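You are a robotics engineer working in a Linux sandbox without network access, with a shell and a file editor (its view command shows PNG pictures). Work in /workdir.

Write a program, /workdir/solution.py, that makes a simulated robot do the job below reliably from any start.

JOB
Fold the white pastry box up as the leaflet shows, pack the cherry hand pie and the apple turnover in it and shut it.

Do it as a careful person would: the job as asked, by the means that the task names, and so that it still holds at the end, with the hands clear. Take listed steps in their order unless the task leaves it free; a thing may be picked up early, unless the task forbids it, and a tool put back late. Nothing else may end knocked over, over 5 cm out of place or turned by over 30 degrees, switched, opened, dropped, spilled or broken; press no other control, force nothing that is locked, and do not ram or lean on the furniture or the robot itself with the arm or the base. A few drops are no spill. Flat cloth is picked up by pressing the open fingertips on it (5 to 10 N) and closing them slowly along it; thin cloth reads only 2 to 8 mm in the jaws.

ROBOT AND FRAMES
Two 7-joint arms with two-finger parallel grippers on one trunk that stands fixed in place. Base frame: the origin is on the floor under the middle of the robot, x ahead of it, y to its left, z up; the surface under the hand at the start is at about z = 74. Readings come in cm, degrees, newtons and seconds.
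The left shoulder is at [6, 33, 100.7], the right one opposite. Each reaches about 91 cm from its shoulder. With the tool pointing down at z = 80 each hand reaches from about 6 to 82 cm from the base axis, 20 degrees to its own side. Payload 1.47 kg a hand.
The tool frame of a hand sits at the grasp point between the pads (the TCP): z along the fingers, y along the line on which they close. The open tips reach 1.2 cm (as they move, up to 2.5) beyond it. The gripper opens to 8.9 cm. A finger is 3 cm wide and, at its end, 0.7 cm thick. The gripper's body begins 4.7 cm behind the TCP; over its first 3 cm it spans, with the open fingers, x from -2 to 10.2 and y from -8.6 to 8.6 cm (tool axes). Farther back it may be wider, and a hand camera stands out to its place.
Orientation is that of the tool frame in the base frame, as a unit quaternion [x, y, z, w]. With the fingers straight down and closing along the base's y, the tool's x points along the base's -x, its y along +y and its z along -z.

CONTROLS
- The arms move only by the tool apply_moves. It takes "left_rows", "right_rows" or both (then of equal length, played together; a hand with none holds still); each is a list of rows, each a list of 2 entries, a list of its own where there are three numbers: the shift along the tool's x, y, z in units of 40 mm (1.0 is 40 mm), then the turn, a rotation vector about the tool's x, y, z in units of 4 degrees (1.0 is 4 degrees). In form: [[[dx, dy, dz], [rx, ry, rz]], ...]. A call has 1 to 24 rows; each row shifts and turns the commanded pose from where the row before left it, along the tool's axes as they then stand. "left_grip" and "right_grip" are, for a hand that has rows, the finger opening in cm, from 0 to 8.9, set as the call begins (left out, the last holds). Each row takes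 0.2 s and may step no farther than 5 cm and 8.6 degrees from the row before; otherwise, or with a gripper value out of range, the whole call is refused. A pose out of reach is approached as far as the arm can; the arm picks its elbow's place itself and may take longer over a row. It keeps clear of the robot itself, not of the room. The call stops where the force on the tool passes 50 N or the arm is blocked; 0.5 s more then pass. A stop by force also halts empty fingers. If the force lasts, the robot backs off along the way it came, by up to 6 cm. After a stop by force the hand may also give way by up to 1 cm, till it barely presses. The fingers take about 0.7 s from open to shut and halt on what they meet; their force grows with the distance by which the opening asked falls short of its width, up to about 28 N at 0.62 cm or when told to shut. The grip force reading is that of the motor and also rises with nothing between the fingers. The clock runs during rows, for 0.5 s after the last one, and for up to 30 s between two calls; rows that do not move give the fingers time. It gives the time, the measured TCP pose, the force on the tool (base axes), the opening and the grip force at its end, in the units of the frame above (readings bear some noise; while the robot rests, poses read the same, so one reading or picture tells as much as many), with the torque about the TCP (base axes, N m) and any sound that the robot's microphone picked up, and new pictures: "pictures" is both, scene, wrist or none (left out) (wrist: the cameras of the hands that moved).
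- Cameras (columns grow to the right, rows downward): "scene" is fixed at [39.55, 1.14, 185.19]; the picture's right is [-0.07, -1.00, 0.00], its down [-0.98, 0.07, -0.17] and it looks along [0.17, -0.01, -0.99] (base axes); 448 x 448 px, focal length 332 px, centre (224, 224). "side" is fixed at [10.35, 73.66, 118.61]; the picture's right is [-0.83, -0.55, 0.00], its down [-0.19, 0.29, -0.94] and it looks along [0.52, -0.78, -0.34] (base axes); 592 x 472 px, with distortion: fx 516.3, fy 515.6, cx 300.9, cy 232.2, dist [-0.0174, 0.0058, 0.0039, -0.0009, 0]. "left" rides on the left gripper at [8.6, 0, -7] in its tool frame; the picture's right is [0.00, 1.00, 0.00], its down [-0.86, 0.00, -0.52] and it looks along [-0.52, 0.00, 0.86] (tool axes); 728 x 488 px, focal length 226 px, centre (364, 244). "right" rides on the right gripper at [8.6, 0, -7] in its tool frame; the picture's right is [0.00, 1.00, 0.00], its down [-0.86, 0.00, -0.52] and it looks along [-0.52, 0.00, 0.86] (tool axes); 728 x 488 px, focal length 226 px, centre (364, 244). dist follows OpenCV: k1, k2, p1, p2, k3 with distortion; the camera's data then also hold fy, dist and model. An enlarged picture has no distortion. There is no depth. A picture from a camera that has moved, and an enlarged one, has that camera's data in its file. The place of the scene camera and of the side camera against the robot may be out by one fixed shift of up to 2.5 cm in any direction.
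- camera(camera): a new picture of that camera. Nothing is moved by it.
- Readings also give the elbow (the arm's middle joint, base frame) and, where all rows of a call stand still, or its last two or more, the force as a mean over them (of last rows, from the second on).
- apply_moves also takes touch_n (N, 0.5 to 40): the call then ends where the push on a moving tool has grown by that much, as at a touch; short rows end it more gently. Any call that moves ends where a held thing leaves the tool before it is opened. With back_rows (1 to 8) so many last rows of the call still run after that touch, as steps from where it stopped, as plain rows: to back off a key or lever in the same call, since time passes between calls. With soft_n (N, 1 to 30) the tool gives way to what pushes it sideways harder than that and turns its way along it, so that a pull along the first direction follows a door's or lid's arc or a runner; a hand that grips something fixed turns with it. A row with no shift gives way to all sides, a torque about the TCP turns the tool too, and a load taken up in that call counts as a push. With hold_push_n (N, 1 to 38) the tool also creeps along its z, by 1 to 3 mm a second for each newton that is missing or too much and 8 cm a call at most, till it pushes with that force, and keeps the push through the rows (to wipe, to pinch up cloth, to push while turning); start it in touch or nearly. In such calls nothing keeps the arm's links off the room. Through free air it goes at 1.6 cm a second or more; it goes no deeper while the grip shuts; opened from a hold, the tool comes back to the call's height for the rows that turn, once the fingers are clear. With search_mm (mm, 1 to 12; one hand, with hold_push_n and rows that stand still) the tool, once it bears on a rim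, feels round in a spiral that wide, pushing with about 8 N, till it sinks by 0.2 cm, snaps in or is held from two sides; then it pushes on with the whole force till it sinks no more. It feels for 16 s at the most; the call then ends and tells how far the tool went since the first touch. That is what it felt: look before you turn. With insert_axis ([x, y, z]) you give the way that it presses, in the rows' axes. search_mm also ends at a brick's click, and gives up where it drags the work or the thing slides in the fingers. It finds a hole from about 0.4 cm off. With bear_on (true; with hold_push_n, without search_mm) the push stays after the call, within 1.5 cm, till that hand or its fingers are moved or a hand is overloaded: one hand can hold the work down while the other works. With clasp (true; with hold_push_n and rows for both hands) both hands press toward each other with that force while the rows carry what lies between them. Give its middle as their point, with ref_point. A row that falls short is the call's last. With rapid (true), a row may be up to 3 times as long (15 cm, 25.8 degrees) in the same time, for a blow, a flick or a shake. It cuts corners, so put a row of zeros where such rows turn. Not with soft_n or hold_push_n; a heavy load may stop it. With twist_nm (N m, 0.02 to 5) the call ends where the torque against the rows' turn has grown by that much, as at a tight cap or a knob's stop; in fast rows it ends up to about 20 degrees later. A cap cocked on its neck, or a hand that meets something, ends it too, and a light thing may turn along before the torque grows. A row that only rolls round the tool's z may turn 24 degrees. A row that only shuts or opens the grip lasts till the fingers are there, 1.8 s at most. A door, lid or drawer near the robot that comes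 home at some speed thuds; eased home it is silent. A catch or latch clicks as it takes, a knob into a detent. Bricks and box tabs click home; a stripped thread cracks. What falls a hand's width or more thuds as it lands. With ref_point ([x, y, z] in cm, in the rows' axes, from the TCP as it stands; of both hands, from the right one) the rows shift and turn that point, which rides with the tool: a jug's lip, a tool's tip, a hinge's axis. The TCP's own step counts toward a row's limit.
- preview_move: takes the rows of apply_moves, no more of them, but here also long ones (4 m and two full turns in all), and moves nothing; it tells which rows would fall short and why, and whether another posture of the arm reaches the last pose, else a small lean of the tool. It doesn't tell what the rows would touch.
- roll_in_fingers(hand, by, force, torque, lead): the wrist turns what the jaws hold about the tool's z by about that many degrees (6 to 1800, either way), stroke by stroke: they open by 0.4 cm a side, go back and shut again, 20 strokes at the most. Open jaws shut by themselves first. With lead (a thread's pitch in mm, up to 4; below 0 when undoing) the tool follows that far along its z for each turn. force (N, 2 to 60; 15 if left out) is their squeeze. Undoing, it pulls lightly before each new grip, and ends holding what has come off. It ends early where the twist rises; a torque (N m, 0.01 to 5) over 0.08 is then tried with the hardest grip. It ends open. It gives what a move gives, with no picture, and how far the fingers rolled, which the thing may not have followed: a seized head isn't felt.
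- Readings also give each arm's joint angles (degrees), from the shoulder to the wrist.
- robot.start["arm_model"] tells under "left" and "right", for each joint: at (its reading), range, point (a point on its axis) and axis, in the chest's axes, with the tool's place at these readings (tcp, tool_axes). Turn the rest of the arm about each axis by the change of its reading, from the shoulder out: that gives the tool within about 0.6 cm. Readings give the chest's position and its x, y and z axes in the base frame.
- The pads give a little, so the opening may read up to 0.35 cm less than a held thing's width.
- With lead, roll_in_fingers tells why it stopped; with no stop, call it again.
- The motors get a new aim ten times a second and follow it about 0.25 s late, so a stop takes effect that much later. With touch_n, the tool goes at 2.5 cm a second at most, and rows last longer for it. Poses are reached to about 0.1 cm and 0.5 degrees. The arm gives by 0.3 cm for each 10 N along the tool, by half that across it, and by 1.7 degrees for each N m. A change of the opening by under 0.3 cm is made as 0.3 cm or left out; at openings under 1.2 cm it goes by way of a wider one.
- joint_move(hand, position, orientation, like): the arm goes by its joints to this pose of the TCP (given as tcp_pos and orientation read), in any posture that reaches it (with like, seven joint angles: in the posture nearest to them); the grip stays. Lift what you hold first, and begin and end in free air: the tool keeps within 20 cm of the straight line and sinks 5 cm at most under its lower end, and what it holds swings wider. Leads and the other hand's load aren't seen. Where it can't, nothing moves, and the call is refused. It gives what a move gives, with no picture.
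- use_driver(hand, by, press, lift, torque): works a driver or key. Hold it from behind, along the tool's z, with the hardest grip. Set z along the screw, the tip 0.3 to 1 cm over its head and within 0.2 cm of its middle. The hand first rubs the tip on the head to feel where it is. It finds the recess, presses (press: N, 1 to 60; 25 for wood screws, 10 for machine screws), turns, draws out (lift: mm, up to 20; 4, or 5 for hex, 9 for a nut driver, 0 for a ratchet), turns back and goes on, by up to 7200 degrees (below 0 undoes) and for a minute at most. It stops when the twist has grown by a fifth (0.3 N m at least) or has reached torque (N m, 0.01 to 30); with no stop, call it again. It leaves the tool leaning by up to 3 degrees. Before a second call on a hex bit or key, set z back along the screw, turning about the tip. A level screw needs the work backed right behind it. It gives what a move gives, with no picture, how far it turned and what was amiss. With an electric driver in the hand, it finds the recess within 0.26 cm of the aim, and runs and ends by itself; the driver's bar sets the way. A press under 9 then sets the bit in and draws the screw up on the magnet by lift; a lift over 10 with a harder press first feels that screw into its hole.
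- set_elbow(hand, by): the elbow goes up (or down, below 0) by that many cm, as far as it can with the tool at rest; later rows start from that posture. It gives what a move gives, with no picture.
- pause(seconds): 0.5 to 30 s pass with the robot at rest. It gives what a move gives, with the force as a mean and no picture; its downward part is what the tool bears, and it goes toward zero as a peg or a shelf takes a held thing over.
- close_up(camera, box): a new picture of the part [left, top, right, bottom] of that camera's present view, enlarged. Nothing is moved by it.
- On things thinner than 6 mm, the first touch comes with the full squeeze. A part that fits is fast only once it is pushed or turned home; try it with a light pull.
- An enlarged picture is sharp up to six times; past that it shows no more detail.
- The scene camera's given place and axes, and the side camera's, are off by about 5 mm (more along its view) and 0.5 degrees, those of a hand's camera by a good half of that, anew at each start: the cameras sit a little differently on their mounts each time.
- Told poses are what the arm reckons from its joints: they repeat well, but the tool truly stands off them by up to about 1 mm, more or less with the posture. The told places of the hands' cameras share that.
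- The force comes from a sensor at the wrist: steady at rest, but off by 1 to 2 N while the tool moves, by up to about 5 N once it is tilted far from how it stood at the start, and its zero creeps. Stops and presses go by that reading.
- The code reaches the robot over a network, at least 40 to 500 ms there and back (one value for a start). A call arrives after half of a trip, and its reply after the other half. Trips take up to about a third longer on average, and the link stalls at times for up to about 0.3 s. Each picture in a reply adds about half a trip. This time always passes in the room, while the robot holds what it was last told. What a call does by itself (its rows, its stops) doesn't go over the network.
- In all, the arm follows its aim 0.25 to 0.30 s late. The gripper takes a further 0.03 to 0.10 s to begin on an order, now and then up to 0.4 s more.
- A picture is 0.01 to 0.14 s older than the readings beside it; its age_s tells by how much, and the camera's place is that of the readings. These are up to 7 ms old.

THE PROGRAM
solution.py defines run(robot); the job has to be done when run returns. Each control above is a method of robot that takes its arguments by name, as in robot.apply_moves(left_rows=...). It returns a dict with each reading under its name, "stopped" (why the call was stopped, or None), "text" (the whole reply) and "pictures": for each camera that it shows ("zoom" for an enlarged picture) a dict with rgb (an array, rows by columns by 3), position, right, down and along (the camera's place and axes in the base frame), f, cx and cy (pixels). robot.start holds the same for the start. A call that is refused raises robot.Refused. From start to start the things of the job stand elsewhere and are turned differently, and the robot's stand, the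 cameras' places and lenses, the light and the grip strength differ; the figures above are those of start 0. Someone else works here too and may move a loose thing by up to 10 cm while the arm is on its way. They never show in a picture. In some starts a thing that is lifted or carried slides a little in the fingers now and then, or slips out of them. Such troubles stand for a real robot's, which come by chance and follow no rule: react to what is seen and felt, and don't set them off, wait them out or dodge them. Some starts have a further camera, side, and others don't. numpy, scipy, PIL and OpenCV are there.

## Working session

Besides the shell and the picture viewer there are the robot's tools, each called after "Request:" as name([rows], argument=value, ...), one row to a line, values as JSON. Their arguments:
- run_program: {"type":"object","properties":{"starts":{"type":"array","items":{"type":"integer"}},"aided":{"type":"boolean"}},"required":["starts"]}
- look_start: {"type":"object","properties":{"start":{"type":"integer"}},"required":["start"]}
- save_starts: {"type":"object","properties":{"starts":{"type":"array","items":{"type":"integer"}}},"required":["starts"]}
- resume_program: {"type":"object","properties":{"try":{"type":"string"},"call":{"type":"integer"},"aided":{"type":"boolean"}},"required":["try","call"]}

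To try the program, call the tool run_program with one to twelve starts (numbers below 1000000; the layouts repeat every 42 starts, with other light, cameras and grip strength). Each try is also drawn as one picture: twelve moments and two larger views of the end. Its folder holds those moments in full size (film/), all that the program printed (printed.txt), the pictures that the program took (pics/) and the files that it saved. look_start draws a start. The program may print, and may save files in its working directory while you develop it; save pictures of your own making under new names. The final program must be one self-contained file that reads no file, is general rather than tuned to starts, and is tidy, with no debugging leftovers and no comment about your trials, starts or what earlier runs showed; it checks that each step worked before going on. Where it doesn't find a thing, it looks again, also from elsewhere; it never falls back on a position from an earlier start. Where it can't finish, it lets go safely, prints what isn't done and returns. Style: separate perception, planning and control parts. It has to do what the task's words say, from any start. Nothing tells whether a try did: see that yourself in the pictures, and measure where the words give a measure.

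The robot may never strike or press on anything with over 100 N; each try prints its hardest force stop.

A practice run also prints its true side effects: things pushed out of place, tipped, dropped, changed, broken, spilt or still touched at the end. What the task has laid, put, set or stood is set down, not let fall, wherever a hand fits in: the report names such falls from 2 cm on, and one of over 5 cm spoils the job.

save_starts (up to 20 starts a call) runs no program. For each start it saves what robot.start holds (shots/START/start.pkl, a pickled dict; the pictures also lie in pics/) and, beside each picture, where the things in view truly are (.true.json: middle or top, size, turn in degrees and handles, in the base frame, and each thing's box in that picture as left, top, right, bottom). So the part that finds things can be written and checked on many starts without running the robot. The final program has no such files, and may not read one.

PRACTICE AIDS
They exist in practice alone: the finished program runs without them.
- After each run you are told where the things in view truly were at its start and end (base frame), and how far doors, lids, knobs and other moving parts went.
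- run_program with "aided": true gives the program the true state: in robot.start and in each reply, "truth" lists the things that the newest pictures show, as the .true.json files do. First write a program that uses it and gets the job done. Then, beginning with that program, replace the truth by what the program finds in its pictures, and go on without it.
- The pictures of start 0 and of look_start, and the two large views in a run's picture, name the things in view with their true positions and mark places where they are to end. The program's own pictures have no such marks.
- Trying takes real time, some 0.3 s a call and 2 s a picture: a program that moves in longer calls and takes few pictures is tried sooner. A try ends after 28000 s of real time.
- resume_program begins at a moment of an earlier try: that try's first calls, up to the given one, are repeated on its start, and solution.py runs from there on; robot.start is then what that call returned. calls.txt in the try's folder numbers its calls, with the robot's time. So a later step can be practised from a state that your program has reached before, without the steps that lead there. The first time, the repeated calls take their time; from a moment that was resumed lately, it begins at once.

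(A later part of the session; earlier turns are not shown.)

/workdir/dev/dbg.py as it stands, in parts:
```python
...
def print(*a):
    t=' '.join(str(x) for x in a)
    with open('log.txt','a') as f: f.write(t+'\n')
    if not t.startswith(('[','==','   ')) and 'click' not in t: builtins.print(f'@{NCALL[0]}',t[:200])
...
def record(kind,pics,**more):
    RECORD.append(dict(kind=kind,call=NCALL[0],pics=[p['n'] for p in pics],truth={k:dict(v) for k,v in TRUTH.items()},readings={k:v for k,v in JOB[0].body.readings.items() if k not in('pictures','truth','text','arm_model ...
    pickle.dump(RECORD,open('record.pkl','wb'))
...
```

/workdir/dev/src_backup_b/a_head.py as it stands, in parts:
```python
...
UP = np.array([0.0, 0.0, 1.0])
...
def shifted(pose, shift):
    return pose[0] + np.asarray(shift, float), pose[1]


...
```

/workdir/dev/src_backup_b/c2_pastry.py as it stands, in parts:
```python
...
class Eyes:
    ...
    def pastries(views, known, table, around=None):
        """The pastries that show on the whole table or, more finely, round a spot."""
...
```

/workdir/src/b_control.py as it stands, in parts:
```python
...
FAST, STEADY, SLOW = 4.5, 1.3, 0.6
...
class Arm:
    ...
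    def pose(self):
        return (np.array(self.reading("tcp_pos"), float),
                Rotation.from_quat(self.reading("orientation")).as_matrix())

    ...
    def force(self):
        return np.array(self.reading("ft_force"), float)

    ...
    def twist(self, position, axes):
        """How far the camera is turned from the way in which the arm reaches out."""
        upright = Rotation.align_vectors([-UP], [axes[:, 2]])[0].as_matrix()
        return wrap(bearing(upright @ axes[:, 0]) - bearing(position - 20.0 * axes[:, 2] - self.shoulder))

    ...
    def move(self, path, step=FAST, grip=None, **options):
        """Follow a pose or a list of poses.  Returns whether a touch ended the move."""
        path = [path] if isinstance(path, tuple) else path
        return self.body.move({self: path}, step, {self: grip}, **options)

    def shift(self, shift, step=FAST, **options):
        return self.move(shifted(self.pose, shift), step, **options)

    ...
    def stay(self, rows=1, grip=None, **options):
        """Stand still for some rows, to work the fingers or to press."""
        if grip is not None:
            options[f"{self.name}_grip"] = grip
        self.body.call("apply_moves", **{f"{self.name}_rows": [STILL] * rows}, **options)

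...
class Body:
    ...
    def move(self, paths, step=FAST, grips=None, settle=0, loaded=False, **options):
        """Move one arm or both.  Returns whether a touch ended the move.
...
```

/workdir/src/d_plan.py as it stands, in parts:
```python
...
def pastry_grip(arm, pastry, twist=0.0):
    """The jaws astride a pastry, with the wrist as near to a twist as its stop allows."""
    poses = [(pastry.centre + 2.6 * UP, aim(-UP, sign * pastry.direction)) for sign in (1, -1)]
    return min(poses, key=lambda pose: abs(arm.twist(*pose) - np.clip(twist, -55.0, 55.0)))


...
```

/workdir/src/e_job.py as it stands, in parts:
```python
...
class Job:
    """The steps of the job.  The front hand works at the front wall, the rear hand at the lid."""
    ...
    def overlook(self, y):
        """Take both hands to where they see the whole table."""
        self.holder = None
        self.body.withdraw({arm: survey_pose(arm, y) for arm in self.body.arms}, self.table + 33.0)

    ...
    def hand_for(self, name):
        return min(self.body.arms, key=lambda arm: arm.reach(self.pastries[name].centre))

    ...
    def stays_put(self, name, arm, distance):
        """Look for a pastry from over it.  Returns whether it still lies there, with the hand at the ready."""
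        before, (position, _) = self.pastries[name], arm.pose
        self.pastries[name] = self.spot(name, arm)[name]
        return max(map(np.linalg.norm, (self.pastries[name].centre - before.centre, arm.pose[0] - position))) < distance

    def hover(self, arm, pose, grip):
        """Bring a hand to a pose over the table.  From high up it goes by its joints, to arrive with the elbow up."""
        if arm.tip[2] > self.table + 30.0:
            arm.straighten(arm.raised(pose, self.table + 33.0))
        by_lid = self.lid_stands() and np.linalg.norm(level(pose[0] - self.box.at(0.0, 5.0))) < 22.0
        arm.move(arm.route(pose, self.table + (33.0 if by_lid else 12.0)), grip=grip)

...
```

```bash
cd /workdir; ls runs | tail -20; ls runs/060_start9 runs/060_start9/pics | tail -70; sed -n 395,440p runs/060_start9/calls.txt | cut -c1-220; cat dev/aided.py dev/mk.sh dev/res.py; cat dev/dbg.py
```

```text
052_start10
052_start18
052_start19
053_start1
054_start18
055_start1
056_start0
056_start2
056_start3
056_start4
056_start5
056_start6
057_start6
058_start4
059_start4
060_start11
060_start12
060_start7
060_start8
060_start9
559_left.json
559_left.png
560_right.json
560_right.png
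561_scene.json
561_scene.png
564_right.json
564_right.png
566_left.json
566_left.png
567_right.json
567_right.png
568_scene.json
568_scene.png
574_left.json
574_left.png
575_right.json
575_right.png
579_right.json
579_right.png
581_left.json
581_left.png
582_right.json
582_right.png
583_scene.json
583_scene.png
586_right.json
586_right.png
588_left.json
588_left.png
589_right.json
589_right.png
590_scene.json
590_scene.png
593_right.json
593_right.png
595_left.json
595_left.png
596_right.json
596_right.png
597_scene.json
597_scene.png
600_right.json
600_right.png
602_left.json
602_left.png
603_right.json
603_right.png
604_scene.json
604_scene.png
607_right.json
607_right.png
609_left.json
609_left.png
610_right.json
610_right.png
611_scene.json
611_scene.png
614_right.json
614_right.png
616_left.json
616_left.png
617_right.json
617_right.png
618_scene.json
618_scene.png
624_left.json
624_left.png
625_right.json
625_right.png
395 916.7 s apply_moves
396 917.0 s camera
397 917.5 s camera
398 920.2 s apply_moves
399 923.6 s joint_move
400 925.7 s apply_moves
401 926.0 s camera
402 928.0 s apply_moves
403 931.6 s apply_moves
404 933.1 s apply_moves
405 934.4 s apply_moves
406 935.6 s apply_moves
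407 936.9 s apply_moves
408 938.3 s apply_moves
409 939.8 s apply_moves
410 941.6 s apply_moves
411 945.2 s apply_moves
412 948.0 s apply_moves
413 949.2 s apply_moves
414 950.7 s apply_moves
415 951.9 s apply_moves
416 952.2 s camera
417 957.7 s apply_moves
418 958.0 s camera
419 958.5 s camera
420 959.0 s camera
421 963.7 s apply_moves
422 964.0 s camera
423 964.5 s camera
424 967.1 s apply_moves
425 969.5 s joint_move
426 971.8 s apply_moves
427 972.0 s camera
428 976.3 s apply_moves
429 976.6 s camera
430 977.1 s camera
431 977.6 s camera
432 982.2 s joint_move
433 984.3 s apply_moves
434 984.6 s camera
435 988.9 s apply_moves
436 989.2 s camera
437 989.7 s camera
438 990.2 s camera
439 994.9 s joint_move
440 997.0 s apply_moves
def run(robot): dev_run(robot)
#!/bin/bash
cd /workdir; cat src/*.py dev/dbg.py "$@" > solution.py; python3 -m py_compile solution.py
#!/usr/bin/env python3
"""dev/res.py TRY STEP [LAST] [eyes]: build a solution.py that resumes at a step"""
import os,sys,pickle,subprocess
t,step=sys.argv[1],int(sys.argv[2]); last=int(sys.argv[3]) if len(sys.argv)>3 else 99
st=pickle.load(open(f'/workdir/runs/{t}/states.pkl','rb'))[step]
def clean(x):
    if isinstance(x,dict): return {k:clean(v) for k,v in x.items()}
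    if isinstance(x,(list,tuple)): return [clean(v) for v in x]
    if hasattr(x,'item'): return x.item()
    return x
open('/workdir/dev/_res.py','w').write(f"QQ[0]={int(os.environ.get('QQ',0))}; TRACE[0]={int(os.environ.get('TRACE',0))}\ndef run(robot): dev_run(robot,{step},{last},{clean(st)!r})\n")
subprocess.run(['/workdir/dev/mk.sh','dev/_res.py']); print('resume',t,'call',st['call'])
# ---------------- development aids ----------------
import pickle, time, builtins
def print(*a):
    t=' '.join(str(x) for x in a)
    with open('log.txt','a') as f: f.write(t+'\n')
    if not t.startswith(('[','==','   ')) and 'click' not in t: builtins.print(f'@{NCALL[0]}',t[:200])
np.set_printoptions(precision=1, suppress=True, linewidth=200)
SHORT={'near side':'NS','far side':'FS','near front ear':'NFE','far front ear':'FFE','near back ear':'NBE','far back ear':'FBE','front wall':'FW','rim':'WT','inner wall':'IW','back wall':'BW','lid':'LID','flap':'FL','near wing':'NW','far wing':'FWG'}
TRACE=[0]; QQ=[0]; TRUTH={}; FRESH=set(); NCALL=[0]; RECORD=[]; NPIC=[0]; JOB=[None]; STATES={}
def _note(rep):
    if rep.get('truth'): FRESH.clear()
    for t in rep.get('truth',[]) or []:
        k=t['name'].replace('white pastry box ',''); TRUTH[k]=t; FRESH.add(k)
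_call=Body.call
def _dcall(self,control,**a):
    NCALL[0]+=1
    if TRACE[0]>1 and control=='apply_moves': a['pictures']='scene'
    if control in('joint_move','set_elbow'): q0=self.readings[a['hand']+'_joint angles']; t0=self.readings['clock']
    rep=_call(self,control,**a); _note(rep)
    if TRACE[0]>1 and control=='apply_moves': NPIC[0]+=len(rep['pictures'])
    if TRACE[0] and control=='apply_moves' and JOB[0].box:
        b=JOB[0].box; t=''
        for arm in self.arms:
            if arm.name+'_rows' in a: t+=f" {'F' if arm is JOB[0].front else 'R'} tip {b.local(arm.tip)} f {arm.force@b.axes} gap {arm.gap:.2f}/{arm.squeeze:.1f} n={len(a[arm.name+'_rows'])}"+(f" q {np.round(arm.reading('joint angles')).astype(int)}" if QQ[0] else '')
        if TRACE[0]>1: tb=true_box(); t+=' | '+show(tb,LAST[1]); LAST[1]=tb
        print(f"   {NCALL[0]}{t} {(rep['stopped'] or '')[:60]}")
    if control in('joint_move','set_elbow'):
        print(f"[{NCALL[0]}] {control} {a['hand']} {np.round(q0).astype(int)} -> {np.round(rep[a['hand']+'_joint angles']).astype(int)} dt {rep['clock']-t0:.1f} {rep['stopped'] or ''}")
    if control=='camera':
        NPIC[0]+=1; rep['pictures'][a['camera']]['n']=NPIC[0]
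    for line in rep.get('text','').split('\n'):
        if any(w in line for w in ('thud','heard','out of reach')): print('  !!',NCALL[0],line[:150].replace('approached as far as the arm can',''))
    return rep
Body.call=_dcall
def truth_name(crease,sense):
    n={'rim':'wall top','flap':'lid flap'}.get(crease,crease).replace('wing','lid wing')
    return n.replace('near','left' if sense>0 else 'right').replace('far','right' if sense>0 else 'left')
def true_box(prior=None,fresh=None):
    t=TRUTH['white pastry box']; b=Box([*t['centre'][:2],74.0],t['yaw']+90,prior and prior.angles)
    for c in CREASES:
        k=truth_name(c,b.sense)
        if k in (fresh if fresh is not None else TRUTH) and 'now' in TRUTH[k]: b.angles[c]=TRUTH[k]['now']
    return b
def show(b,ref=None):
    return f"({b.origin[0]:.1f},{b.origin[1]:.1f},{b.heading:.0f}) "+' '.join(f"{SHORT[c]}={b.angles[c]:.0f}" for c in CREASES if abs(b.angles[c]-(ref.angles[c] if ref else 0))>2.5)
def true_pastry(name):
    t=TRUTH[name]; return Pastry(name,np.array([*t['centre'][:2],74.0]),compass(t['yaw']))
def record(kind,pics,**more):
    RECORD.append(dict(kind=kind,call=NCALL[0],pics=[p['n'] for p in pics],truth={k:dict(v) for k,v in TRUTH.items()},readings={k:v for k,v in JOB[0].body.readings.items() if k not in('pictures','truth','text','arm_model')},**more))
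    pickle.dump(RECORD,open('record.pkl','wb'))
def plain(b): return (b.origin.tolist(),b.heading,dict(b.angles))
LAST=[None,None]
_view,_measure,_search,_past,_cal=Eyes.view,Eyes.measure,Eyes.search,Eyes.pastries,Eyes.calibrate
def _dview(self,camera):
    v=_view(self,camera); v.n=NPIC[0]; v.fresh=set(FRESH); return v
def _rec(kind,views,**more):
    record(kind,[{'n':v.n} for v in views],mounts=dict(JOB[0].eyes.mounts),fresh=set().union(*[v.fresh for v in views]),**more)
def versus(b,views):
    if b is None: return 'NONE'
    t=f"q {judge(b,[v for v in views if v.camera!='scene'])[1]:.2f}"
    if not TRUTH: return t
    fresh=set().union(*[v.fresh for v in views]); tb=true_box(); d=tb.local(b.origin)
    bad=[f"{SHORT[c]}={b.angles[c]:.0f}/{tb.angles[c]:.0f}" for c in CREASES if truth_name(c,tb.sense) in fresh and abs(b.angles[c]-tb.angles[c])>(12 if c in('rim','inner wall','flap') else 5)]
    if np.abs(d[:2]).max()>0.4 or abs(wrap(b.heading-tb.heading))>1.2: bad.append('POSE')
    return t+f" err {d[0]:+.2f} {d[1]:+.2f} {wrap(b.heading-tb.heading):+.1f} "+('BAD '+' '.join(bad) if bad else '')
def _dmeasure(expected,loose,free,views):
    t=time.process_time(); b=_measure(expected,loose,free,views); t=time.process_time()-t
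    _rec('measure',views,expected=plain(expected),loose=set(loose),free=set(free),got=b and plain(b))
    print(f"[{NCALL[0]}] {JOB[0].body.readings['clock']:.0f}s {''.join(v.camera[0] for v in views)} {show(b,LAST[0]) if b else ''} | {versus(b,views)} cpu {t:.1f}"); LAST[0]=Box(*plain(b)) if b else LAST[0]; return b
def _dsearch(shape,loose,views):
    t=time.process_time(); b=_search(shape,loose,views); t=time.process_time()-t
    _rec('search',views,expected=plain(shape),loose=set(loose),got=b and plain(b))
    print(f"[{NCALL[0]}] search {show(b) if b else ''} | {versus(b,views)} cpu {t:.1f}"); return b
def _dcal(self,blank,views):
    b=_cal(self,blank,views); _rec('calibrate',views,expected=plain(blank))
    print(f"[{NCALL[0]}] calibrate {show(b) if b else ''} | {versus(b,views)} each {[round(float(judge(b or blank,[v])[1]),2) for v in views]}"); return b
def _dpast(views,known,table,around=None):
    P=_past(views,known,table,around); _rec('pastries',views,known={n:(p.centre,p.direction) for n,p in known.items()},around=around); t=''
    for n,p in P.items():
        t+=f" {n[0]} {p.centre[:2]} {bearing(p.direction):.0f}"
        if n in TRUTH:
            q=true_pastry(n); e=np.linalg.norm(level(p.centre-q.centre)); a=wrap(bearing(p.direction)-bearing(q.direction)); t+=f" err {e:.1f} {a:+.0f}"+(' BAD' if e>1.5 or abs(a)>15 else '')
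    print(f"[{NCALL[0]}] pastries{t}"); return P
Eyes.view,Eyes.calibrate=_dview,_dcal
Eyes.measure,Eyes.search,Eyes.pastries=map(staticmethod,(_dmeasure,_dsearch,_dpast))
def dev_run(robot,first=0,last=99,state=None):
    _note(robot.start); job=JOB[0]=Job(robot)
    if state:
        job.box=Box(*state['box']); job.edge=state['edge']; job.front,job.rear=job.body.arms[::-job.box.sense]
        job.stations=plan_stations(job.edge,job.table,job.box.sense); job.holder=state['holder'] and getattr(job.body,state['holder'])
        job.pastries={n:Pastry(n,*map(np.array,p)) for n,p in state['pastries'].items()}; NCALL[0]=state['call']
        if first>5: job.free-=TRAY
        job.packed=dict(state.get('packed',{}))
        job.body.table_corner=(job.edge,job.table); job.station=job.stations[0 if first<7 else 1 if first<9 else 2]
        if state.get('mounts'): job.eyes.mounts={k:np.array(v) for k,v in state['mounts'].items()}
    for i,(name,step) in list(enumerate(job.steps+[('end',None)]))[first:last+2]:
        if job.box:
            STATES[i]=dict(call=NCALL[0],box=plain(job.box),edge=job.edge,packed={k:float(v) for k,v in job.packed.items()},holder=job.holder and job.holder.name,pastries={n:(p.centre.tolist(),p.direction.tolist()) for n,p in job.pastries.items()},mounts={k:v.tolist() for k,v in getattr(job.eyes,'mounts',{}).items()})
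            pickle.dump(STATES,open('states.pkl','wb'))
        if i>last or step is None: break
        print(f"== {i} {name} @{NCALL[0]}"+(f" edge {job.edge:.1f} table {job.table:.2f}" if i==1 else ''))
        try: step()
        except Trouble as t:
            job.let_go(); print('STOPPED',t); return
    print('DONE')
```

```bash
cd /workdir; grep -n "" runs/060_start9/log.txt | sed -n '/== 9/,$p' | cut -c1-200 | head -60; ls runs/060_start9/pics | grep png | awk -F_ '$1>=470 && $1<=530' | tr '\n' ' '; python3 - <<'E'
import pickle
R=pickle.load(open('runs/060_start9/record.pkl','rb'))
for r in R:
    if 395<r['call']<432: print(r['kind'],r['call'],r['pics'])
E
```

```text
61:== 9 packing the cherry hand pie @373
62:[375] joint_move left [  1 -42  -8 141  -2  47  -6] -> [-11  28   5  63  -2  90 -97] dt 2.9 
63:[377] pastries c [71.4 41.9] -90 err 0.1 +0
64:[394] pastries c [55.4  2.7] -85 err 0.2 +0
65:[397] 917s lr (51.9,3.0,95)  | q 0.97 err -0.08 +0.21 -0.0  cpu 0.1
66:== 10 packing the apple turnover @397
67:[399] joint_move right [ 33 -51 -30 140 -32  54  17] -> [ 3 27 -4 63  2 90 87] dt 3.4 
68:[401] pastries a [ 67.7 -32.3] -90 err 0.1 -1
69:The apple turnover was not carried all the way, as it slipped out of the fingers.
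70:[416] pastries c [55.6  1.5] -90 err 1.1 -5
71:[420] pastries c [55.3  1.7] -98 err 0.9 -12 a [54.2 -4.3] -45 err 1.3 -17 BAD
72:[423] 964s lr (51.9,3.0,95)  | q 0.94 err -0.07 +0.22 -0.0  cpu 0.1
73:[425] joint_move right [ 26 -48 -25 140 -26  52  13] -> [33 17 -3 78  1 85 75] dt 2.4 
74:[427] pastries c [54.7  0. ] -128 err 2.7 -43 BAD
75:[431] pastries c [55.3  1.7] -98 err 0.9 -12 a [54.2 -4.3] -45 err 1.3 -17 BAD
76:[432] joint_move right [ 28 -43 -12 140 -22  50  25] -> [33 17 -2 78  1 84 76] dt 5.9 
77:[434] pastries c [54.7  0.2] -128 err 2.5 -43 BAD
78:[438] pastries c [55.3  1.7] -98 err 0.9 -12 a [54.2 -4.3] -45 err 1.3 -17 BAD
79:[439] joint_move right [ 28 -43 -12 140 -22  50  26] -> [32 17 -2 78  1 85 76] dt 6.0 
80:[441] pastries c [54.7  0.2] -128 err 2.5 -43 BAD
81:[445] pastries c [55.3  1.7] -98 err 0.9 -12 a [54.2 -4.3] -45 err 1.3 -17 BAD
82:[446] joint_move right [ 27 -42 -12 140 -22  50  25] -> [32 18 -2 78  1 85 76] dt 6.2 
83:[448] pastries c [54.5  0. ] -128 err 2.7 -43 BAD
84:[452] pastries c [55.3  1.7] -98 err 0.9 -12 a [54.2 -4.3] -45 err 1.3 -17 BAD
85:[453] joint_move right [ 27 -43 -11 140 -22  50  26] -> [33 18 -2 78  1 85 75] dt 5.9 
86:[455] pastries c [54.7  0. ] -128 err 2.7 -43 BAD
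87:[459] pastries c [55.3  1.7] -98 err 0.9 -12 a [54.2 -4.3] -45 err 1.3 -17 BAD
88:[460] joint_move right [ 27 -43 -12 140 -22  50  26] -> [32 18 -2 78  0 85 76] dt 5.6 
89:[462] pastries c [54.5  0. ] -128 err 2.7 -43 BAD
90:[466] pastries c [55.3  1.7] -98 err 0.9 -12 a [54.2 -4.3] -45 err 1.3 -17 BAD
91:Trying again, as the apple turnover cannot be taken up.
92:[473] 1052s lr (51.9,3.0,95) NBE=88 | q 0.96 err -0.08 +0.20 -0.0  cpu 3.2
93:[475] joint_move right [ 22 -46 -23 140 -21  50   9] -> [33 17 -3 78  1 84 75] dt 3.1 
94:[477] pastries c [54.7  0.2] -128 err 2.5 -43 BAD
95:[481] pastries c [55.3  1.7] -98 err 0.9 -12 a [54.2 -4.3] -45 err 1.3 -17 BAD
96:[482] joint_move right [ 28 -43 -12 140 -22  50  26] -> [33 18 -2 78  1 85 76] dt 5.8 
97:[484] pastries c [54.7  0.2] -128 err 2.5 -43 BAD
98:[488] pastries c [55.3  1.7] -98 err 0.9 -12 a [54.2 -4.3] -45 err 1.3 -17 BAD
99:[489] joint_move right [ 27 -43 -12 140 -22  50  25] -> [32 17 -2 78  0 85 76] dt 5.8 
100:[491] pastries c [54.5  0. ] -128 err 2.7 -43 BAD
101:[495] pastries c [55.3  1.7] -98 err 0.9 -12 a [54.2 -4.3] -45 err 1.3 -17 BAD
102:[496] joint_move right [ 27 -43 -11 140 -22  50  26] -> [33 17 -2 78  1 85 75] dt 6.6 
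103:[498] pastries c [54.5  0. ] -128 err 2.7 -43 BAD
104:[502] pastries c [55.3  1.7] -98 err 0.9 -12 a [54.2 -4.3] -45 err 1.3 -17 BAD
105:[503] joint_move right [ 28 -43 -12 140 -22  50  26] -> [32 17 -2 78  1 84 75] dt 5.7 
106:[505] pastries c [54.7  0. ] -128 err 2.7 -43 BAD
107:[509] pastries c [55.3  1.7] -98 err 0.9 -12 a [54.2 -4.3] -45 err 1.3 -17 BAD
108:[510] joint_move right [ 27 -43 -12 140 -22  50  25] -> [32 17 -2 78  1 84 75] dt 6.7 
109:[512] pastries c [54.5  0. ] -128 err 2.7 -43 BAD
110:[516] pastries c [55.3  1.7] -98 err 0.9 -12 a [54.2 -4.3] -45 err 1.3 -17 BAD
111:Trying again, as the apple turnover cannot be taken up.
112:[523] 1146s lr (51.9,3.0,95)  | q 0.95 err -0.09 +0.20 -0.0  cpu 3.8
113:[525] joint_move right [ 22 -46 -23 140 -22  50   9] -> [33 17 -3 78  1 84 75] dt 3.2 
114:[527] pastries c [54.5  0. ] -128 err 2.7 -43 BAD
115:[531] pastries c [55.3  1.7] -98 err 0.9 -12 a [54.2 -4.3] -45 err 1.3 -17 BAD
116:[532] joint_move right [ 28 -43 -12 140 -22  50  26] -> [32 17 -2 78  1 85 75] dt 6.6 
117:[534] pastries c [54.7  0.2] -128 err 2.5 -43 BAD
118:[538] pastries c [55.3  1.7] -98 err 0.9 -12 a [54.2 -4.3] -45 err 1.3 -17 BAD
119:[539] joint_move right [ 27 -43 -11 140 -22  50  26] -> [32 17 -2 78  1 85 76] dt 5.7 
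120:[541] pastries c [54.5  0. ] -133 err 2.7 -48 BAD
470_left.png 471_right.png 472_scene.png 474_left.png 475_right.png 479_right.png 481_left.png 482_right.png 483_scene.png 486_right.png 488_left.png 489_right.png 490_scene.png 493_right.png 495_left.png 496_right.png 497_scene.png 500_right.png 502_left.png 503_right.png 504_scene.png 507_right.png 509_left.png 510_right.png 511_scene.png 514_right.png 516_left.png 517_right.png 518_scene.png 524_left.png 525_right.png 529_right.png measure 397 [75, 76]
pastries 401 [77]
pastries 416 [78]
pastries 420 [79, 80, 81]
measure 423 [82, 83]
pastries 427 [84]
pastries 431 [85, 86, 87]
```

```bash
cd /workdir; ls runs/060_start9/pics | grep png | sort | sed -n 75,90p | tr '\n' ' '; python3 - <<'E'
from PIL import Image
import glob
fs=sorted(glob.glob('runs/060_start9/pics/*.png'))
for i in (76,77,83): print(fs[i])
ims=[Image.open(fs[i]) for i in (76,77,83,82)]
W=Image.new('RGB',(728*2,488*2))
for k,im in enumerate(ims): W.paste(im,((k%2)*728,(k//2)*488))
W.save('pics/m9.png')
E
```

```text
422_left.png 423_right.png 427_left.png 445_left.png 447_left.png 448_right.png 452_right.png 468_right.png 470_left.png 471_right.png 472_scene.png 474_left.png 475_right.png 479_right.png 481_left.png 482_right.png runs/060_start9/pics/427_left.png
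runs/060_start9/pics/445_left.png
runs/060_start9/pics/471_right.png
```

View /workdir/pics/m9.png

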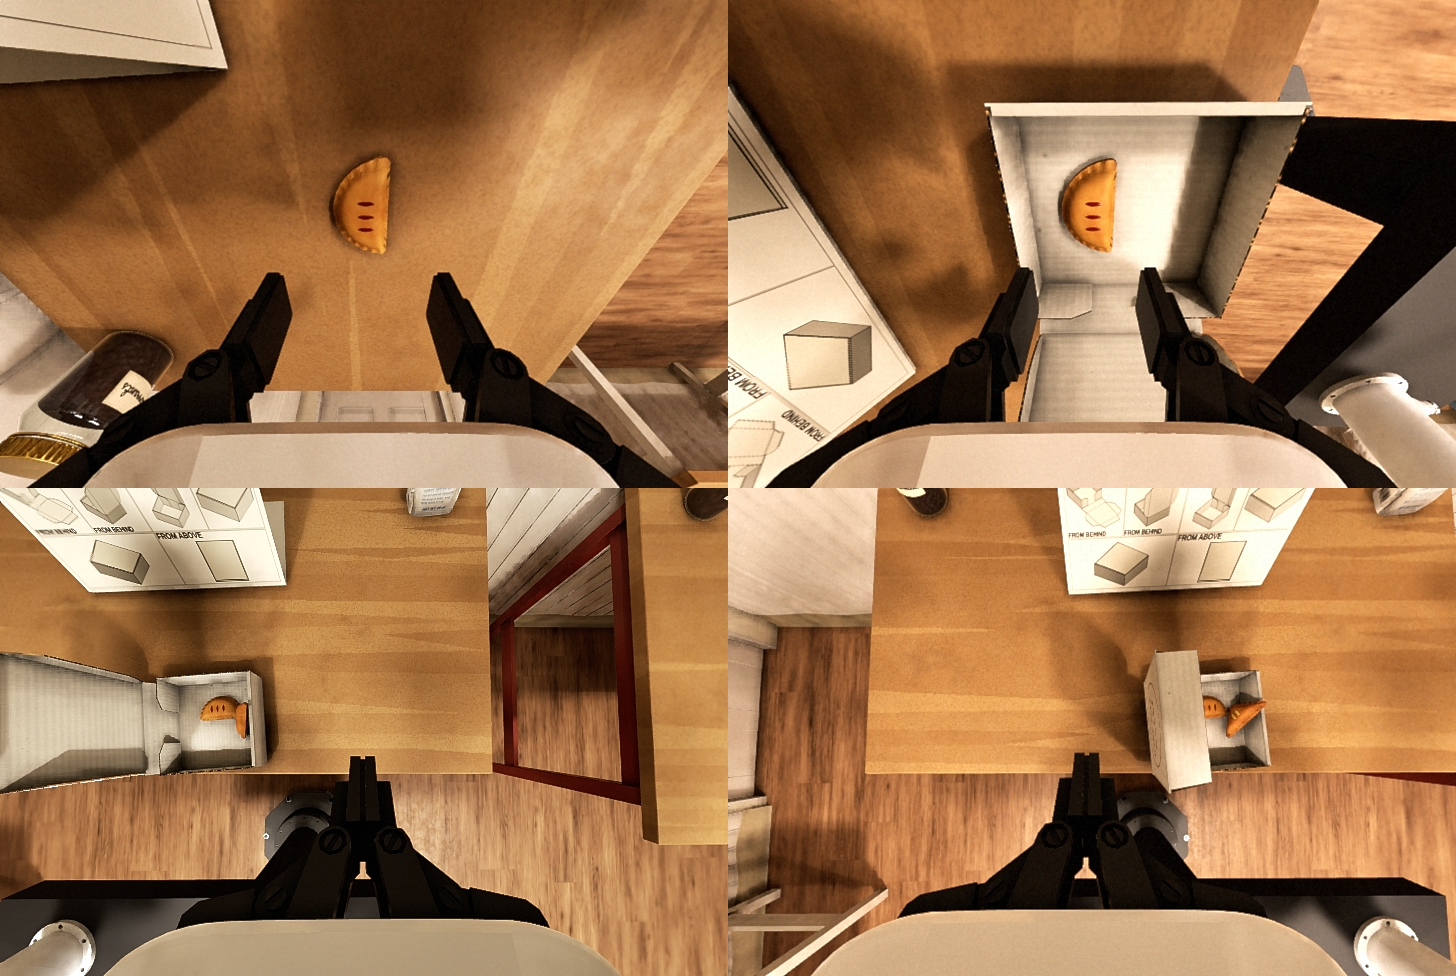

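```bash
cd /workdir; python3 - <<'E'
from PIL import Image
import glob
ims=[Image.open(f'runs/060_start9/pics/{n}.png') for n in ('452_right','468_right','479_right')]
W=Image.new('RGB',(1500,600))
for k,im in enumerate(ims): W.paste(im.crop((214,40,514,400)).resize((500,600),Image.LANCZOS),(k*500,0))
W.save('pics/m9.png')
E
cat runs/060_start9/printed.txt | head -20; ls runs/060_start9; ls runs/060_start9/film
```

```text
@413 The apple turnover was not carried all the way, as it slipped out of the fingers.
@466 Trying again, as the apple turnover cannot be taken up.
@516 Trying again, as the apple turnover cannot be taken up.
@566 Trying again, as the apple turnover cannot be taken up.
@577 STOPPED the apple turnover is not in the box
calls.txt
film
film.png
log.txt
pics
printed.txt
record.pkl
solution.py
states.pkl
00_0s.png
01_71s.png
02_121s.png
03_262s.png
04_419s.png
05_709s.png
06_852s.png
07_1004s.png
08_1071s.png
09_1166s.png
10_1206s.png
11_1256s.png
```

View /workdir/pics/m9.png

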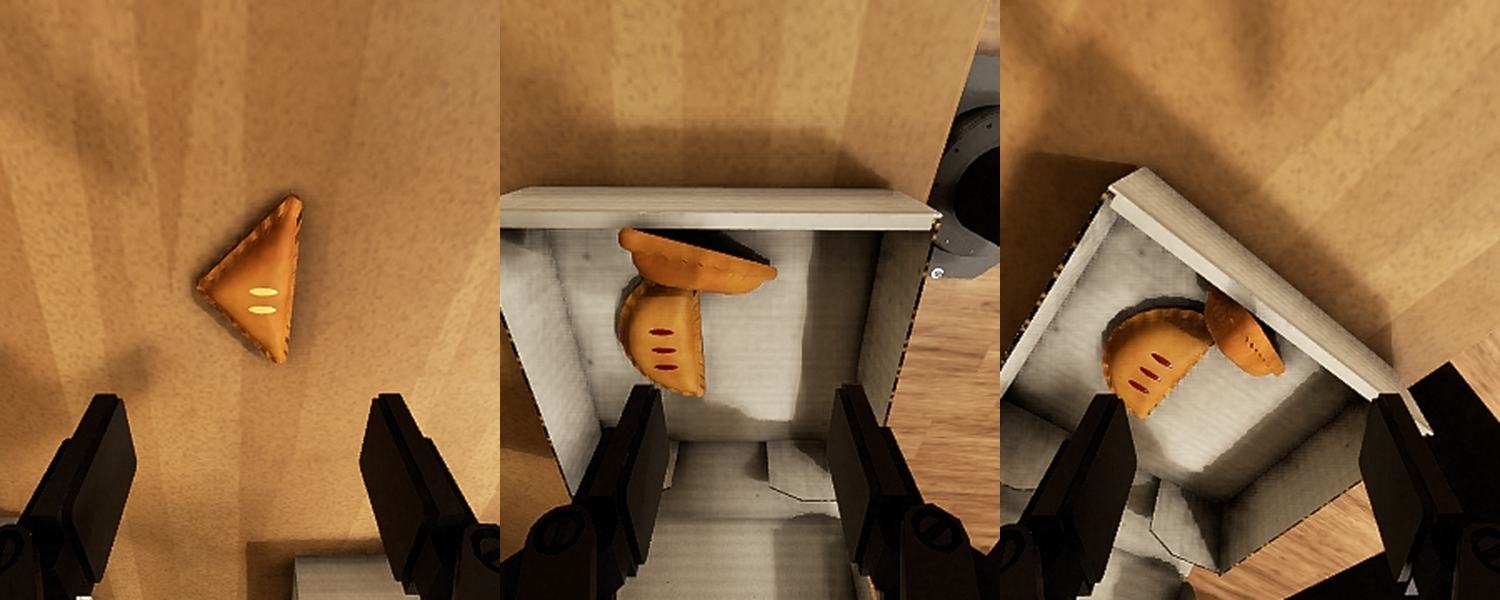

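```bash
cd /workdir; python3 - <<'E'
import pickle
R=pickle.load(open('runs/060_start9/record.pkl','rb'))
r=[r for r in R if r['call']==401][0]
for k in ('apple turnover','cherry hand pie'): print(r['truth'][k])
r=[r for r in R if r['call']==427][0]
for k in ('apple turnover','cherry hand pie'): print(r['truth'][k])
E
ls runs/060_start9/pics | head -12
dev/res.py 060_start9 10 10
cat >> dev/_res.py <<'E'
def _exp(self,name):
    arm=self.hand_for(name); self.overlook(38.0)
    self.hover(arm, shifted(pastry_grip(arm, self.pastries[name], 50.0), 10.0 * UP), 7.2)
    self.stays_put(name,arm,2.5)
    grip=pastry_grip(arm, self.pastries[name], arm.twist(*arm.pose))
    free=shifted(grip,np.array([-12.0,0,0]))
    arm.move(shifted(free,8*UP)); 
    for g in (7.2,6.1,5.2,4.6,0.0):
        arm.move(shifted(free,0.6*UP),grip=g,settle=4)
        arm.shift(-2.5*UP,0.08,touch_n=1.5)
        print('ext',g,round(arm.gap,2),round(arm.pose[0][2]-self.table,2),arm.force)
    arm.move(shifted(free,8*UP),grip=7.2); arm.move(shifted(grip,8*UP))
    for h in (2.2,2.4,2.6,2.8,3.0,3.3):
        arm.move(shifted(grip,(h-2.6)*UP),SLOW,settle=2,grip=6.4); t=''
        for gap in 6.1-0.3*np.arange(1,12):
            arm.stay(5,grip=float(gap))
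            if arm.squeeze>0.6: t+=f' {gap:.1f}:{arm.gap:.2f}/{arm.squeeze:.1f}/fz{arm.force[2]:.1f}'
            if arm.squeeze>2.4: break
        print('h',h,t); arm.stay(3,grip=6.4)
    arm.shift(10*UP)
Job.pack=_exp
E
dev/mk.sh dev/_res.py
```

```text
{'name': 'apple turnover', 'centre': [67.6, -32.4, 75.0], 'size': [9.5, 5.1, 2.0], 'yaw': -89.0, 'tilt': 0, 'foot_top_z': [74.0, 76.0]}
{'name': 'cherry hand pie', 'centre': [55.5, 2.5, 75.2], 'size': [9.3, 4.9, 2.0], 'yaw': -85.0, 'tilt': 0, 'foot_top_z': [74.2, 76.2]}
{'name': 'apple turnover', 'centre': [54.0, -3.0, 76.5], 'size': [9.5, 5.1, 2.0], 'yaw': -28.0, 'tilt': 72, 'foot_top_z': [71.2, 81.7]}
{'name': 'cherry hand pie', 'centre': [55.5, 2.6, 75.2], 'size': [9.3, 4.9, 2.0], 'yaw': -85.0, 'tilt': 0, 'foot_top_z': [74.2, 76.2]}
000_left.json
000_left.png
000_right.json
000_right.png
000_scene.json
000_scene.png
000_side.json
000_side.png
004_left.json
004_left.png
005_right.json
005_right.png
resume 060_start9 call 397
```

Request:
resume_program(try="060_start9", call=397, aided=true)

```text
start 9: the program ran to its end; ended at 939 s after 10 calls; force stops 0; side effects: none; picture: runs/061_start9/film.png
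truly, at the start (base frame, cm): white pastry box middle [62.1, 12.3, 74.1], turned 6.0 degrees; cherry hand pie middle [81.1, 45.8, 75.0], turned -148.0 degrees; white pastry box inside top [62.1, 12.4, 74.2], turned 6.0 degrees; apple turnover middle [56.6, -17.5, 75.0], turned -88.0 degrees; white pastry box left front ear middle [51.6, -0.5, 74.1], turned to -0.0 degrees (shut 90.0, open 0.0); white pastry box left side middle [50.4, 11.1, 74.1], turned to 0.0 degrees (shut 90.0, open 0.0); white pastry box wall top middle [63.6, -2.2, 74.1], turned to -0.0 degrees (shut 90.0, open 0.0); white pastry box inner wall middle [63.9, -5.1, 74.1], turned to -0.0 degrees (shut 90.0, open 0.0); white pastry box front wall middle [63.3, 0.7, 74.1], turned to -0.0 degrees (shut 90.0, open 0.0); white pastry box left back ear middle [49.2, 22.6, 74.1], turned to 0.0 degrees (shut 90.0, open 0.0); white pastry box right front ear middle [75.0, 1.9, 74.1], turned to -0.0 degrees (shut 90.0, open 0.0); white pastry box back wall middle [60.9, 23.9, 74.1], turned to -0.0 degrees (shut 90.0, open 0.0); white pastry box right side middle [73.9, 13.5, 74.1], turned to 0.0 degrees (shut 90.0, open 0.0)
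truly, at the end (base frame, cm): white pastry box middle [52.0, 2.8, 74.1], turned 5.0 degrees; cherry hand pie middle [55.5, 2.5, 75.2], turned -85.0 degrees; white pastry box inside top [51.9, 2.9, 74.2], turned 5.0 degrees; apple turnover middle [67.6, -32.4, 75.0], turned -89.0 degrees; white pastry box lid flap middle [50.8, 16.3, 96.4], turned to 58.2 degrees (shut 90.0, open 0.0); white pastry box wall top middle [52.7, -5.9, 79.5], turned to 85.5 degrees (shut 90.0, open 0.0); white pastry box front wall middle [52.7, -6.1, 76.8], turned to 89.5 degrees (shut 90.0, open 0.0); white pastry box inner wall middle [52.7, -5.6, 76.9], turned to 93.7 degrees (shut 90.0, open 0.0); white pastry box right front ear middle [58.9, -5.4, 76.8], turned to 89.6 degrees (shut 90.0, open 0.0); white pastry box left front ear middle [46.5, -6.4, 76.8], turned to 89.6 degrees (shut 90.0, open 0.0); white pastry box lid middle [50.8, 16.8, 86.5], turned to 36.2 degrees (shut 90.0, open 0.0); white pastry box left lid wing middle [42.4, 14.0, 87.2], turned to 94.5 degrees (shut 90.0, open 0.0); white pastry box right lid wing middle [59.4, 15.5, 87.2], turned to 95.9 degrees (shut 90.0, open 0.0); white pastry box right side middle [61.1, 3.6, 76.8], turned to 89.1 degrees (shut 90.0, open 0.0); white pastry box left side middle [42.8, 2.0, 76.8], turned to 89.1 degrees (shut 90.0, open 0.0); white pastry box back wall middle [51.0, 13.6, 76.0], turned to 45.3 degrees (shut 90.0, open 0.0)
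truly, parts that move: white pastry box left front ear turns from 90 (shut) to 0 (open) degrees: -0 at the start, -75.9 to 148.2 on the way, 89.6 at the end; white pastry box left side turns from 90 (shut) to 0 (open) degrees: 0 at the start, 0 to 163.5 on the way, 89.1 at the end; white pastry box wall top turns from 90 (shut) to 0 (open) degrees: -0 at the start, -0.8 to 88.5 on the way, 85.5 at the end; white pastry box inner wall turns from 90 (shut) to 0 (open) degrees: -0 at the start, -0.9 to 137.3 on the way, 93.7 at the end; white pastry box front wall turns from 90 (shut) to 0 (open) degrees: -0 at the start, -0 to 90.5 on the way, 89.5 at the end; white pastry box left back ear turns from 90 (shut) to 0 (open) degrees: 0 at the start, -79.3 to 166.5 on the way, 90.5 at the end; white pastry box right front ear turns from 90 (shut) to 0 (open) degrees: -0 at the start, -72.6 to 147.6 on the way, 89.6 at the end; white pastry box back wall turns from 90 (shut) to 0 (open) degrees: -0 at the start, -0 to 90.5 on the way, 45.3 at the end
@407 STOPPED the fingers would meet the table
```

```bash
cd /workdir; cat runs/061_start9/log.txt; tail -25 dev/_res.py | cut -c1-200; ls runs | tail -3
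```

```text
== 10 packing the apple turnover @397
[399] joint_move right [ 33 -50 -30 140 -32  54  17] -> [  0  27   0  63   0  89 -92] dt 4.0 
[401] pastries a [ 67.7 -32.1] -90 err 0.3 -1
STOPPED the fingers would meet the table
QQ[0]=0; TRACE[0]=0
def run(robot): dev_run(robot,10,10,{'call': 397, 'box': [[51.89900899928795, 2.9979035619522034, 74.0], 94.98565076782654, {'near side': 91.17341729869457, 'far side': 88.7651510344716, 'near front e
def _exp(self,name):
    arm=self.hand_for(name); self.overlook(38.0)
    self.hover(arm, shifted(pastry_grip(arm, self.pastries[name], 50.0), 10.0 * UP), 7.2)
    self.stays_put(name,arm,2.5)
    grip=pastry_grip(arm, self.pastries[name], arm.twist(*arm.pose))
    free=shifted(grip,np.array([-12.0,0,0]))
    arm.move(shifted(free,8*UP)); 
    for g in (7.2,6.1,5.2,4.6,0.0):
        arm.move(shifted(free,0.6*UP),grip=g,settle=4)
        arm.shift(-2.5*UP,0.08,touch_n=1.5)
        print('ext',g,round(arm.gap,2),round(arm.pose[0][2]-self.table,2),arm.force)
    arm.move(shifted(free,8*UP),grip=7.2); arm.move(shifted(grip,8*UP))
    for h in (2.2,2.4,2.6,2.8,3.0,3.3):
        arm.move(shifted(grip,(h-2.6)*UP),SLOW,settle=2,grip=6.4); t=''
        for gap in 6.1-0.3*np.arange(1,12):
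            arm.stay(5,grip=float(gap))
            if arm.squeeze>0.6: t+=f' {gap:.1f}:{arm.gap:.2f}/{arm.squeeze:.1f}/fz{arm.force[2]:.1f}'
            if arm.squeeze>2.4: break
        print('h',h,t); arm.stay(3,grip=6.4)
    arm.shift(10*UP)
Job.pack=_exp
060_start8
060_start9
061_start9
```

```bash
cd /workdir; sed -i 's/    arm=self.hand_for(name); self.overlook(38.0)/    arm=self.hand_for(name); self.overlook(38.0); self.body.table_corner=None/' dev/_res.py; dev/mk.sh dev/_res.py
```

```text
(no output)
```

Request:
resume_program(try="060_start9", call=397, aided=true)

```text
start 9: the program ran to its end; ended at 1068 s after 73 calls; force stops 0; side effects: none; picture: runs/062_start9/film.png
truly, at the start (base frame, cm): white pastry box middle [62.1, 12.3, 74.1], turned 6.0 degrees; cherry hand pie middle [81.1, 45.8, 75.0], turned -148.0 degrees; white pastry box inside top [62.1, 12.4, 74.2], turned 6.0 degrees; apple turnover middle [56.6, -17.5, 75.0], turned -88.0 degrees; white pastry box left front ear middle [51.6, -0.5, 74.1], turned to -0.0 degrees (shut 90.0, open 0.0); white pastry box left side middle [50.4, 11.1, 74.1], turned to 0.0 degrees (shut 90.0, open 0.0); white pastry box wall top middle [63.6, -2.2, 74.1], turned to -0.0 degrees (shut 90.0, open 0.0); white pastry box inner wall middle [63.9, -5.1, 74.1], turned to -0.0 degrees (shut 90.0, open 0.0); white pastry box front wall middle [63.3, 0.7, 74.1], turned to -0.0 degrees (shut 90.0, open 0.0); white pastry box left back ear middle [49.2, 22.6, 74.1], turned to 0.0 degrees (shut 90.0, open 0.0); white pastry box right front ear middle [75.0, 1.9, 74.1], turned to -0.0 degrees (shut 90.0, open 0.0); white pastry box back wall middle [60.9, 23.9, 74.1],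 turned to -0.0 degrees (shut 90.0, open 0.0); white pastry box right side middle [73.9, 13.5, 74.1], turned to 0.0 degrees (shut 90.0, open 0.0)
truly, at the end (base frame, cm): white pastry box middle [52.0, 2.8, 74.1], turned 5.0 degrees; cherry hand pie middle [55.5, 2.5, 75.2], turned -85.0 degrees; white pastry box inside top [51.9, 2.9, 74.2], turned 5.0 degrees; apple turnover middle [68.2, -32.5, 75.0], turned -90.0 degrees; white pastry box lid flap middle [50.8, 16.3, 96.4], turned to 58.2 degrees (shut 90.0, open 0.0); white pastry box right front ear middle [58.9, -5.4, 76.8], turned to 89.6 degrees (shut 90.0, open 0.0); white pastry box wall top middle [52.7, -5.9, 79.5], turned to 85.5 degrees (shut 90.0, open 0.0); white pastry box front wall middle [52.7, -6.1, 76.8], turned to 89.5 degrees (shut 90.0, open 0.0); white pastry box inner wall middle [52.7, -5.6, 76.9], turned to 93.7 degrees (shut 90.0, open 0.0); white pastry box lid middle [50.8, 16.8, 86.5], turned to 36.2 degrees (shut 90.0, open 0.0); white pastry box left lid wing middle [42.4, 14.0, 87.2], turned to 94.5 degrees (shut 90.0, open 0.0); white pastry box right lid wing middle [59.4, 15.5, 87.2], turned to 95.9 degrees (shut 90.0, open 0.0); cake flour bag middle [102.4, -41.7, 82.5], turned -83.0 degrees; white pastry box right side middle [61.1, 3.6, 76.8], turned to 89.1 degrees (shut 90.0, open 0.0); white pastry box left side middle [42.8, 2.0, 76.8], turned to 89.1 degrees (shut 90.0, open 0.0); white pastry box back wall middle [51.0, 13.6, 76.0], turned to 45.3 degrees (shut 90.0, open 0.0)
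truly, parts that move: white pastry box left front ear turns from 90 (shut) to 0 (open) degrees: -0 at the start, -0 to -0 on the way, -0 at the end; white pastry box left side turns from 90 (shut) to 0 (open) degrees: 0 at the start, 0 to 89.1 on the way, 89.1 at the end; white pastry box wall top turns from 90 (shut) to 0 (open) degrees: -0 at the start, -0 to 85.5 on the way, 85.5 at the end; white pastry box inner wall turns from 90 (shut) to 0 (open) degrees: -0 at the start, -0 to 93.7 on the way, 93.7 at the end; white pastry box front wall turns from 90 (shut) to 0 (open) degrees: -0 at the start, -0 to 89.5 on the way, 89.5 at the end; white pastry box left back ear turns from 90 (shut) to 0 (open) degrees: 0 at the start, 0 to 90.5 on the way, 90.5 at the end; white pastry box right front ear turns from 90 (shut) to 0 (open) degrees: -0 at the start, -0 to 89.6 on the way, 89.6 at the end; white pastry box back wall turns from 90 (shut) to 0 (open) degrees: -0 at the start, -0 to 45.3 on the way, 45.3 at the end
@404 ext 7.2 7.2 1.82 [-0.5 -0.3  0.1]
@406 ext 6.1 6.12 2.08 [-0.5 -0.4  0. ]
@408 ext 5.2 5.24 2.25 [-0.4 -0.6  0. ]
@410 ext 4.6 4.65 2.35 [-0.4 -0.3 -0.1]
@412 ext 0.0 0.0 2.42 [-0.8 -0.3  0.1]
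@420 h 2.2  4.9:4.97/0.9/fz0.4 4.6:4.67/3.4/fz2.3
@427 h 2.4  4.9:4.92/1.4/fz0.6 4.6:4.65/3.1/fz0.7
@435 h 2.6  4.6:4.67/2.2/fz1.1 4.3:4.49/5.1/fz0.4
@447 h 2.8  4.0:4.00/1.9/fz1.9 3.7:3.80/2.3/fz4.1 3.4:3.36/1.6/fz2.8 3.1:3.29/5.1/fz2.7
@456 h 3.0  4.3:4.37/1.2/fz3.1 4.0:4.12/3.9/fz4.1
@468 h 3.3  4.0:4.00/1.0/fz2.2 3.7:3.73/1.8/fz4.8 3.4:3.45/1.9/fz0.8 3.1:3.20/3.1/fz4.3
@470 DONE
```

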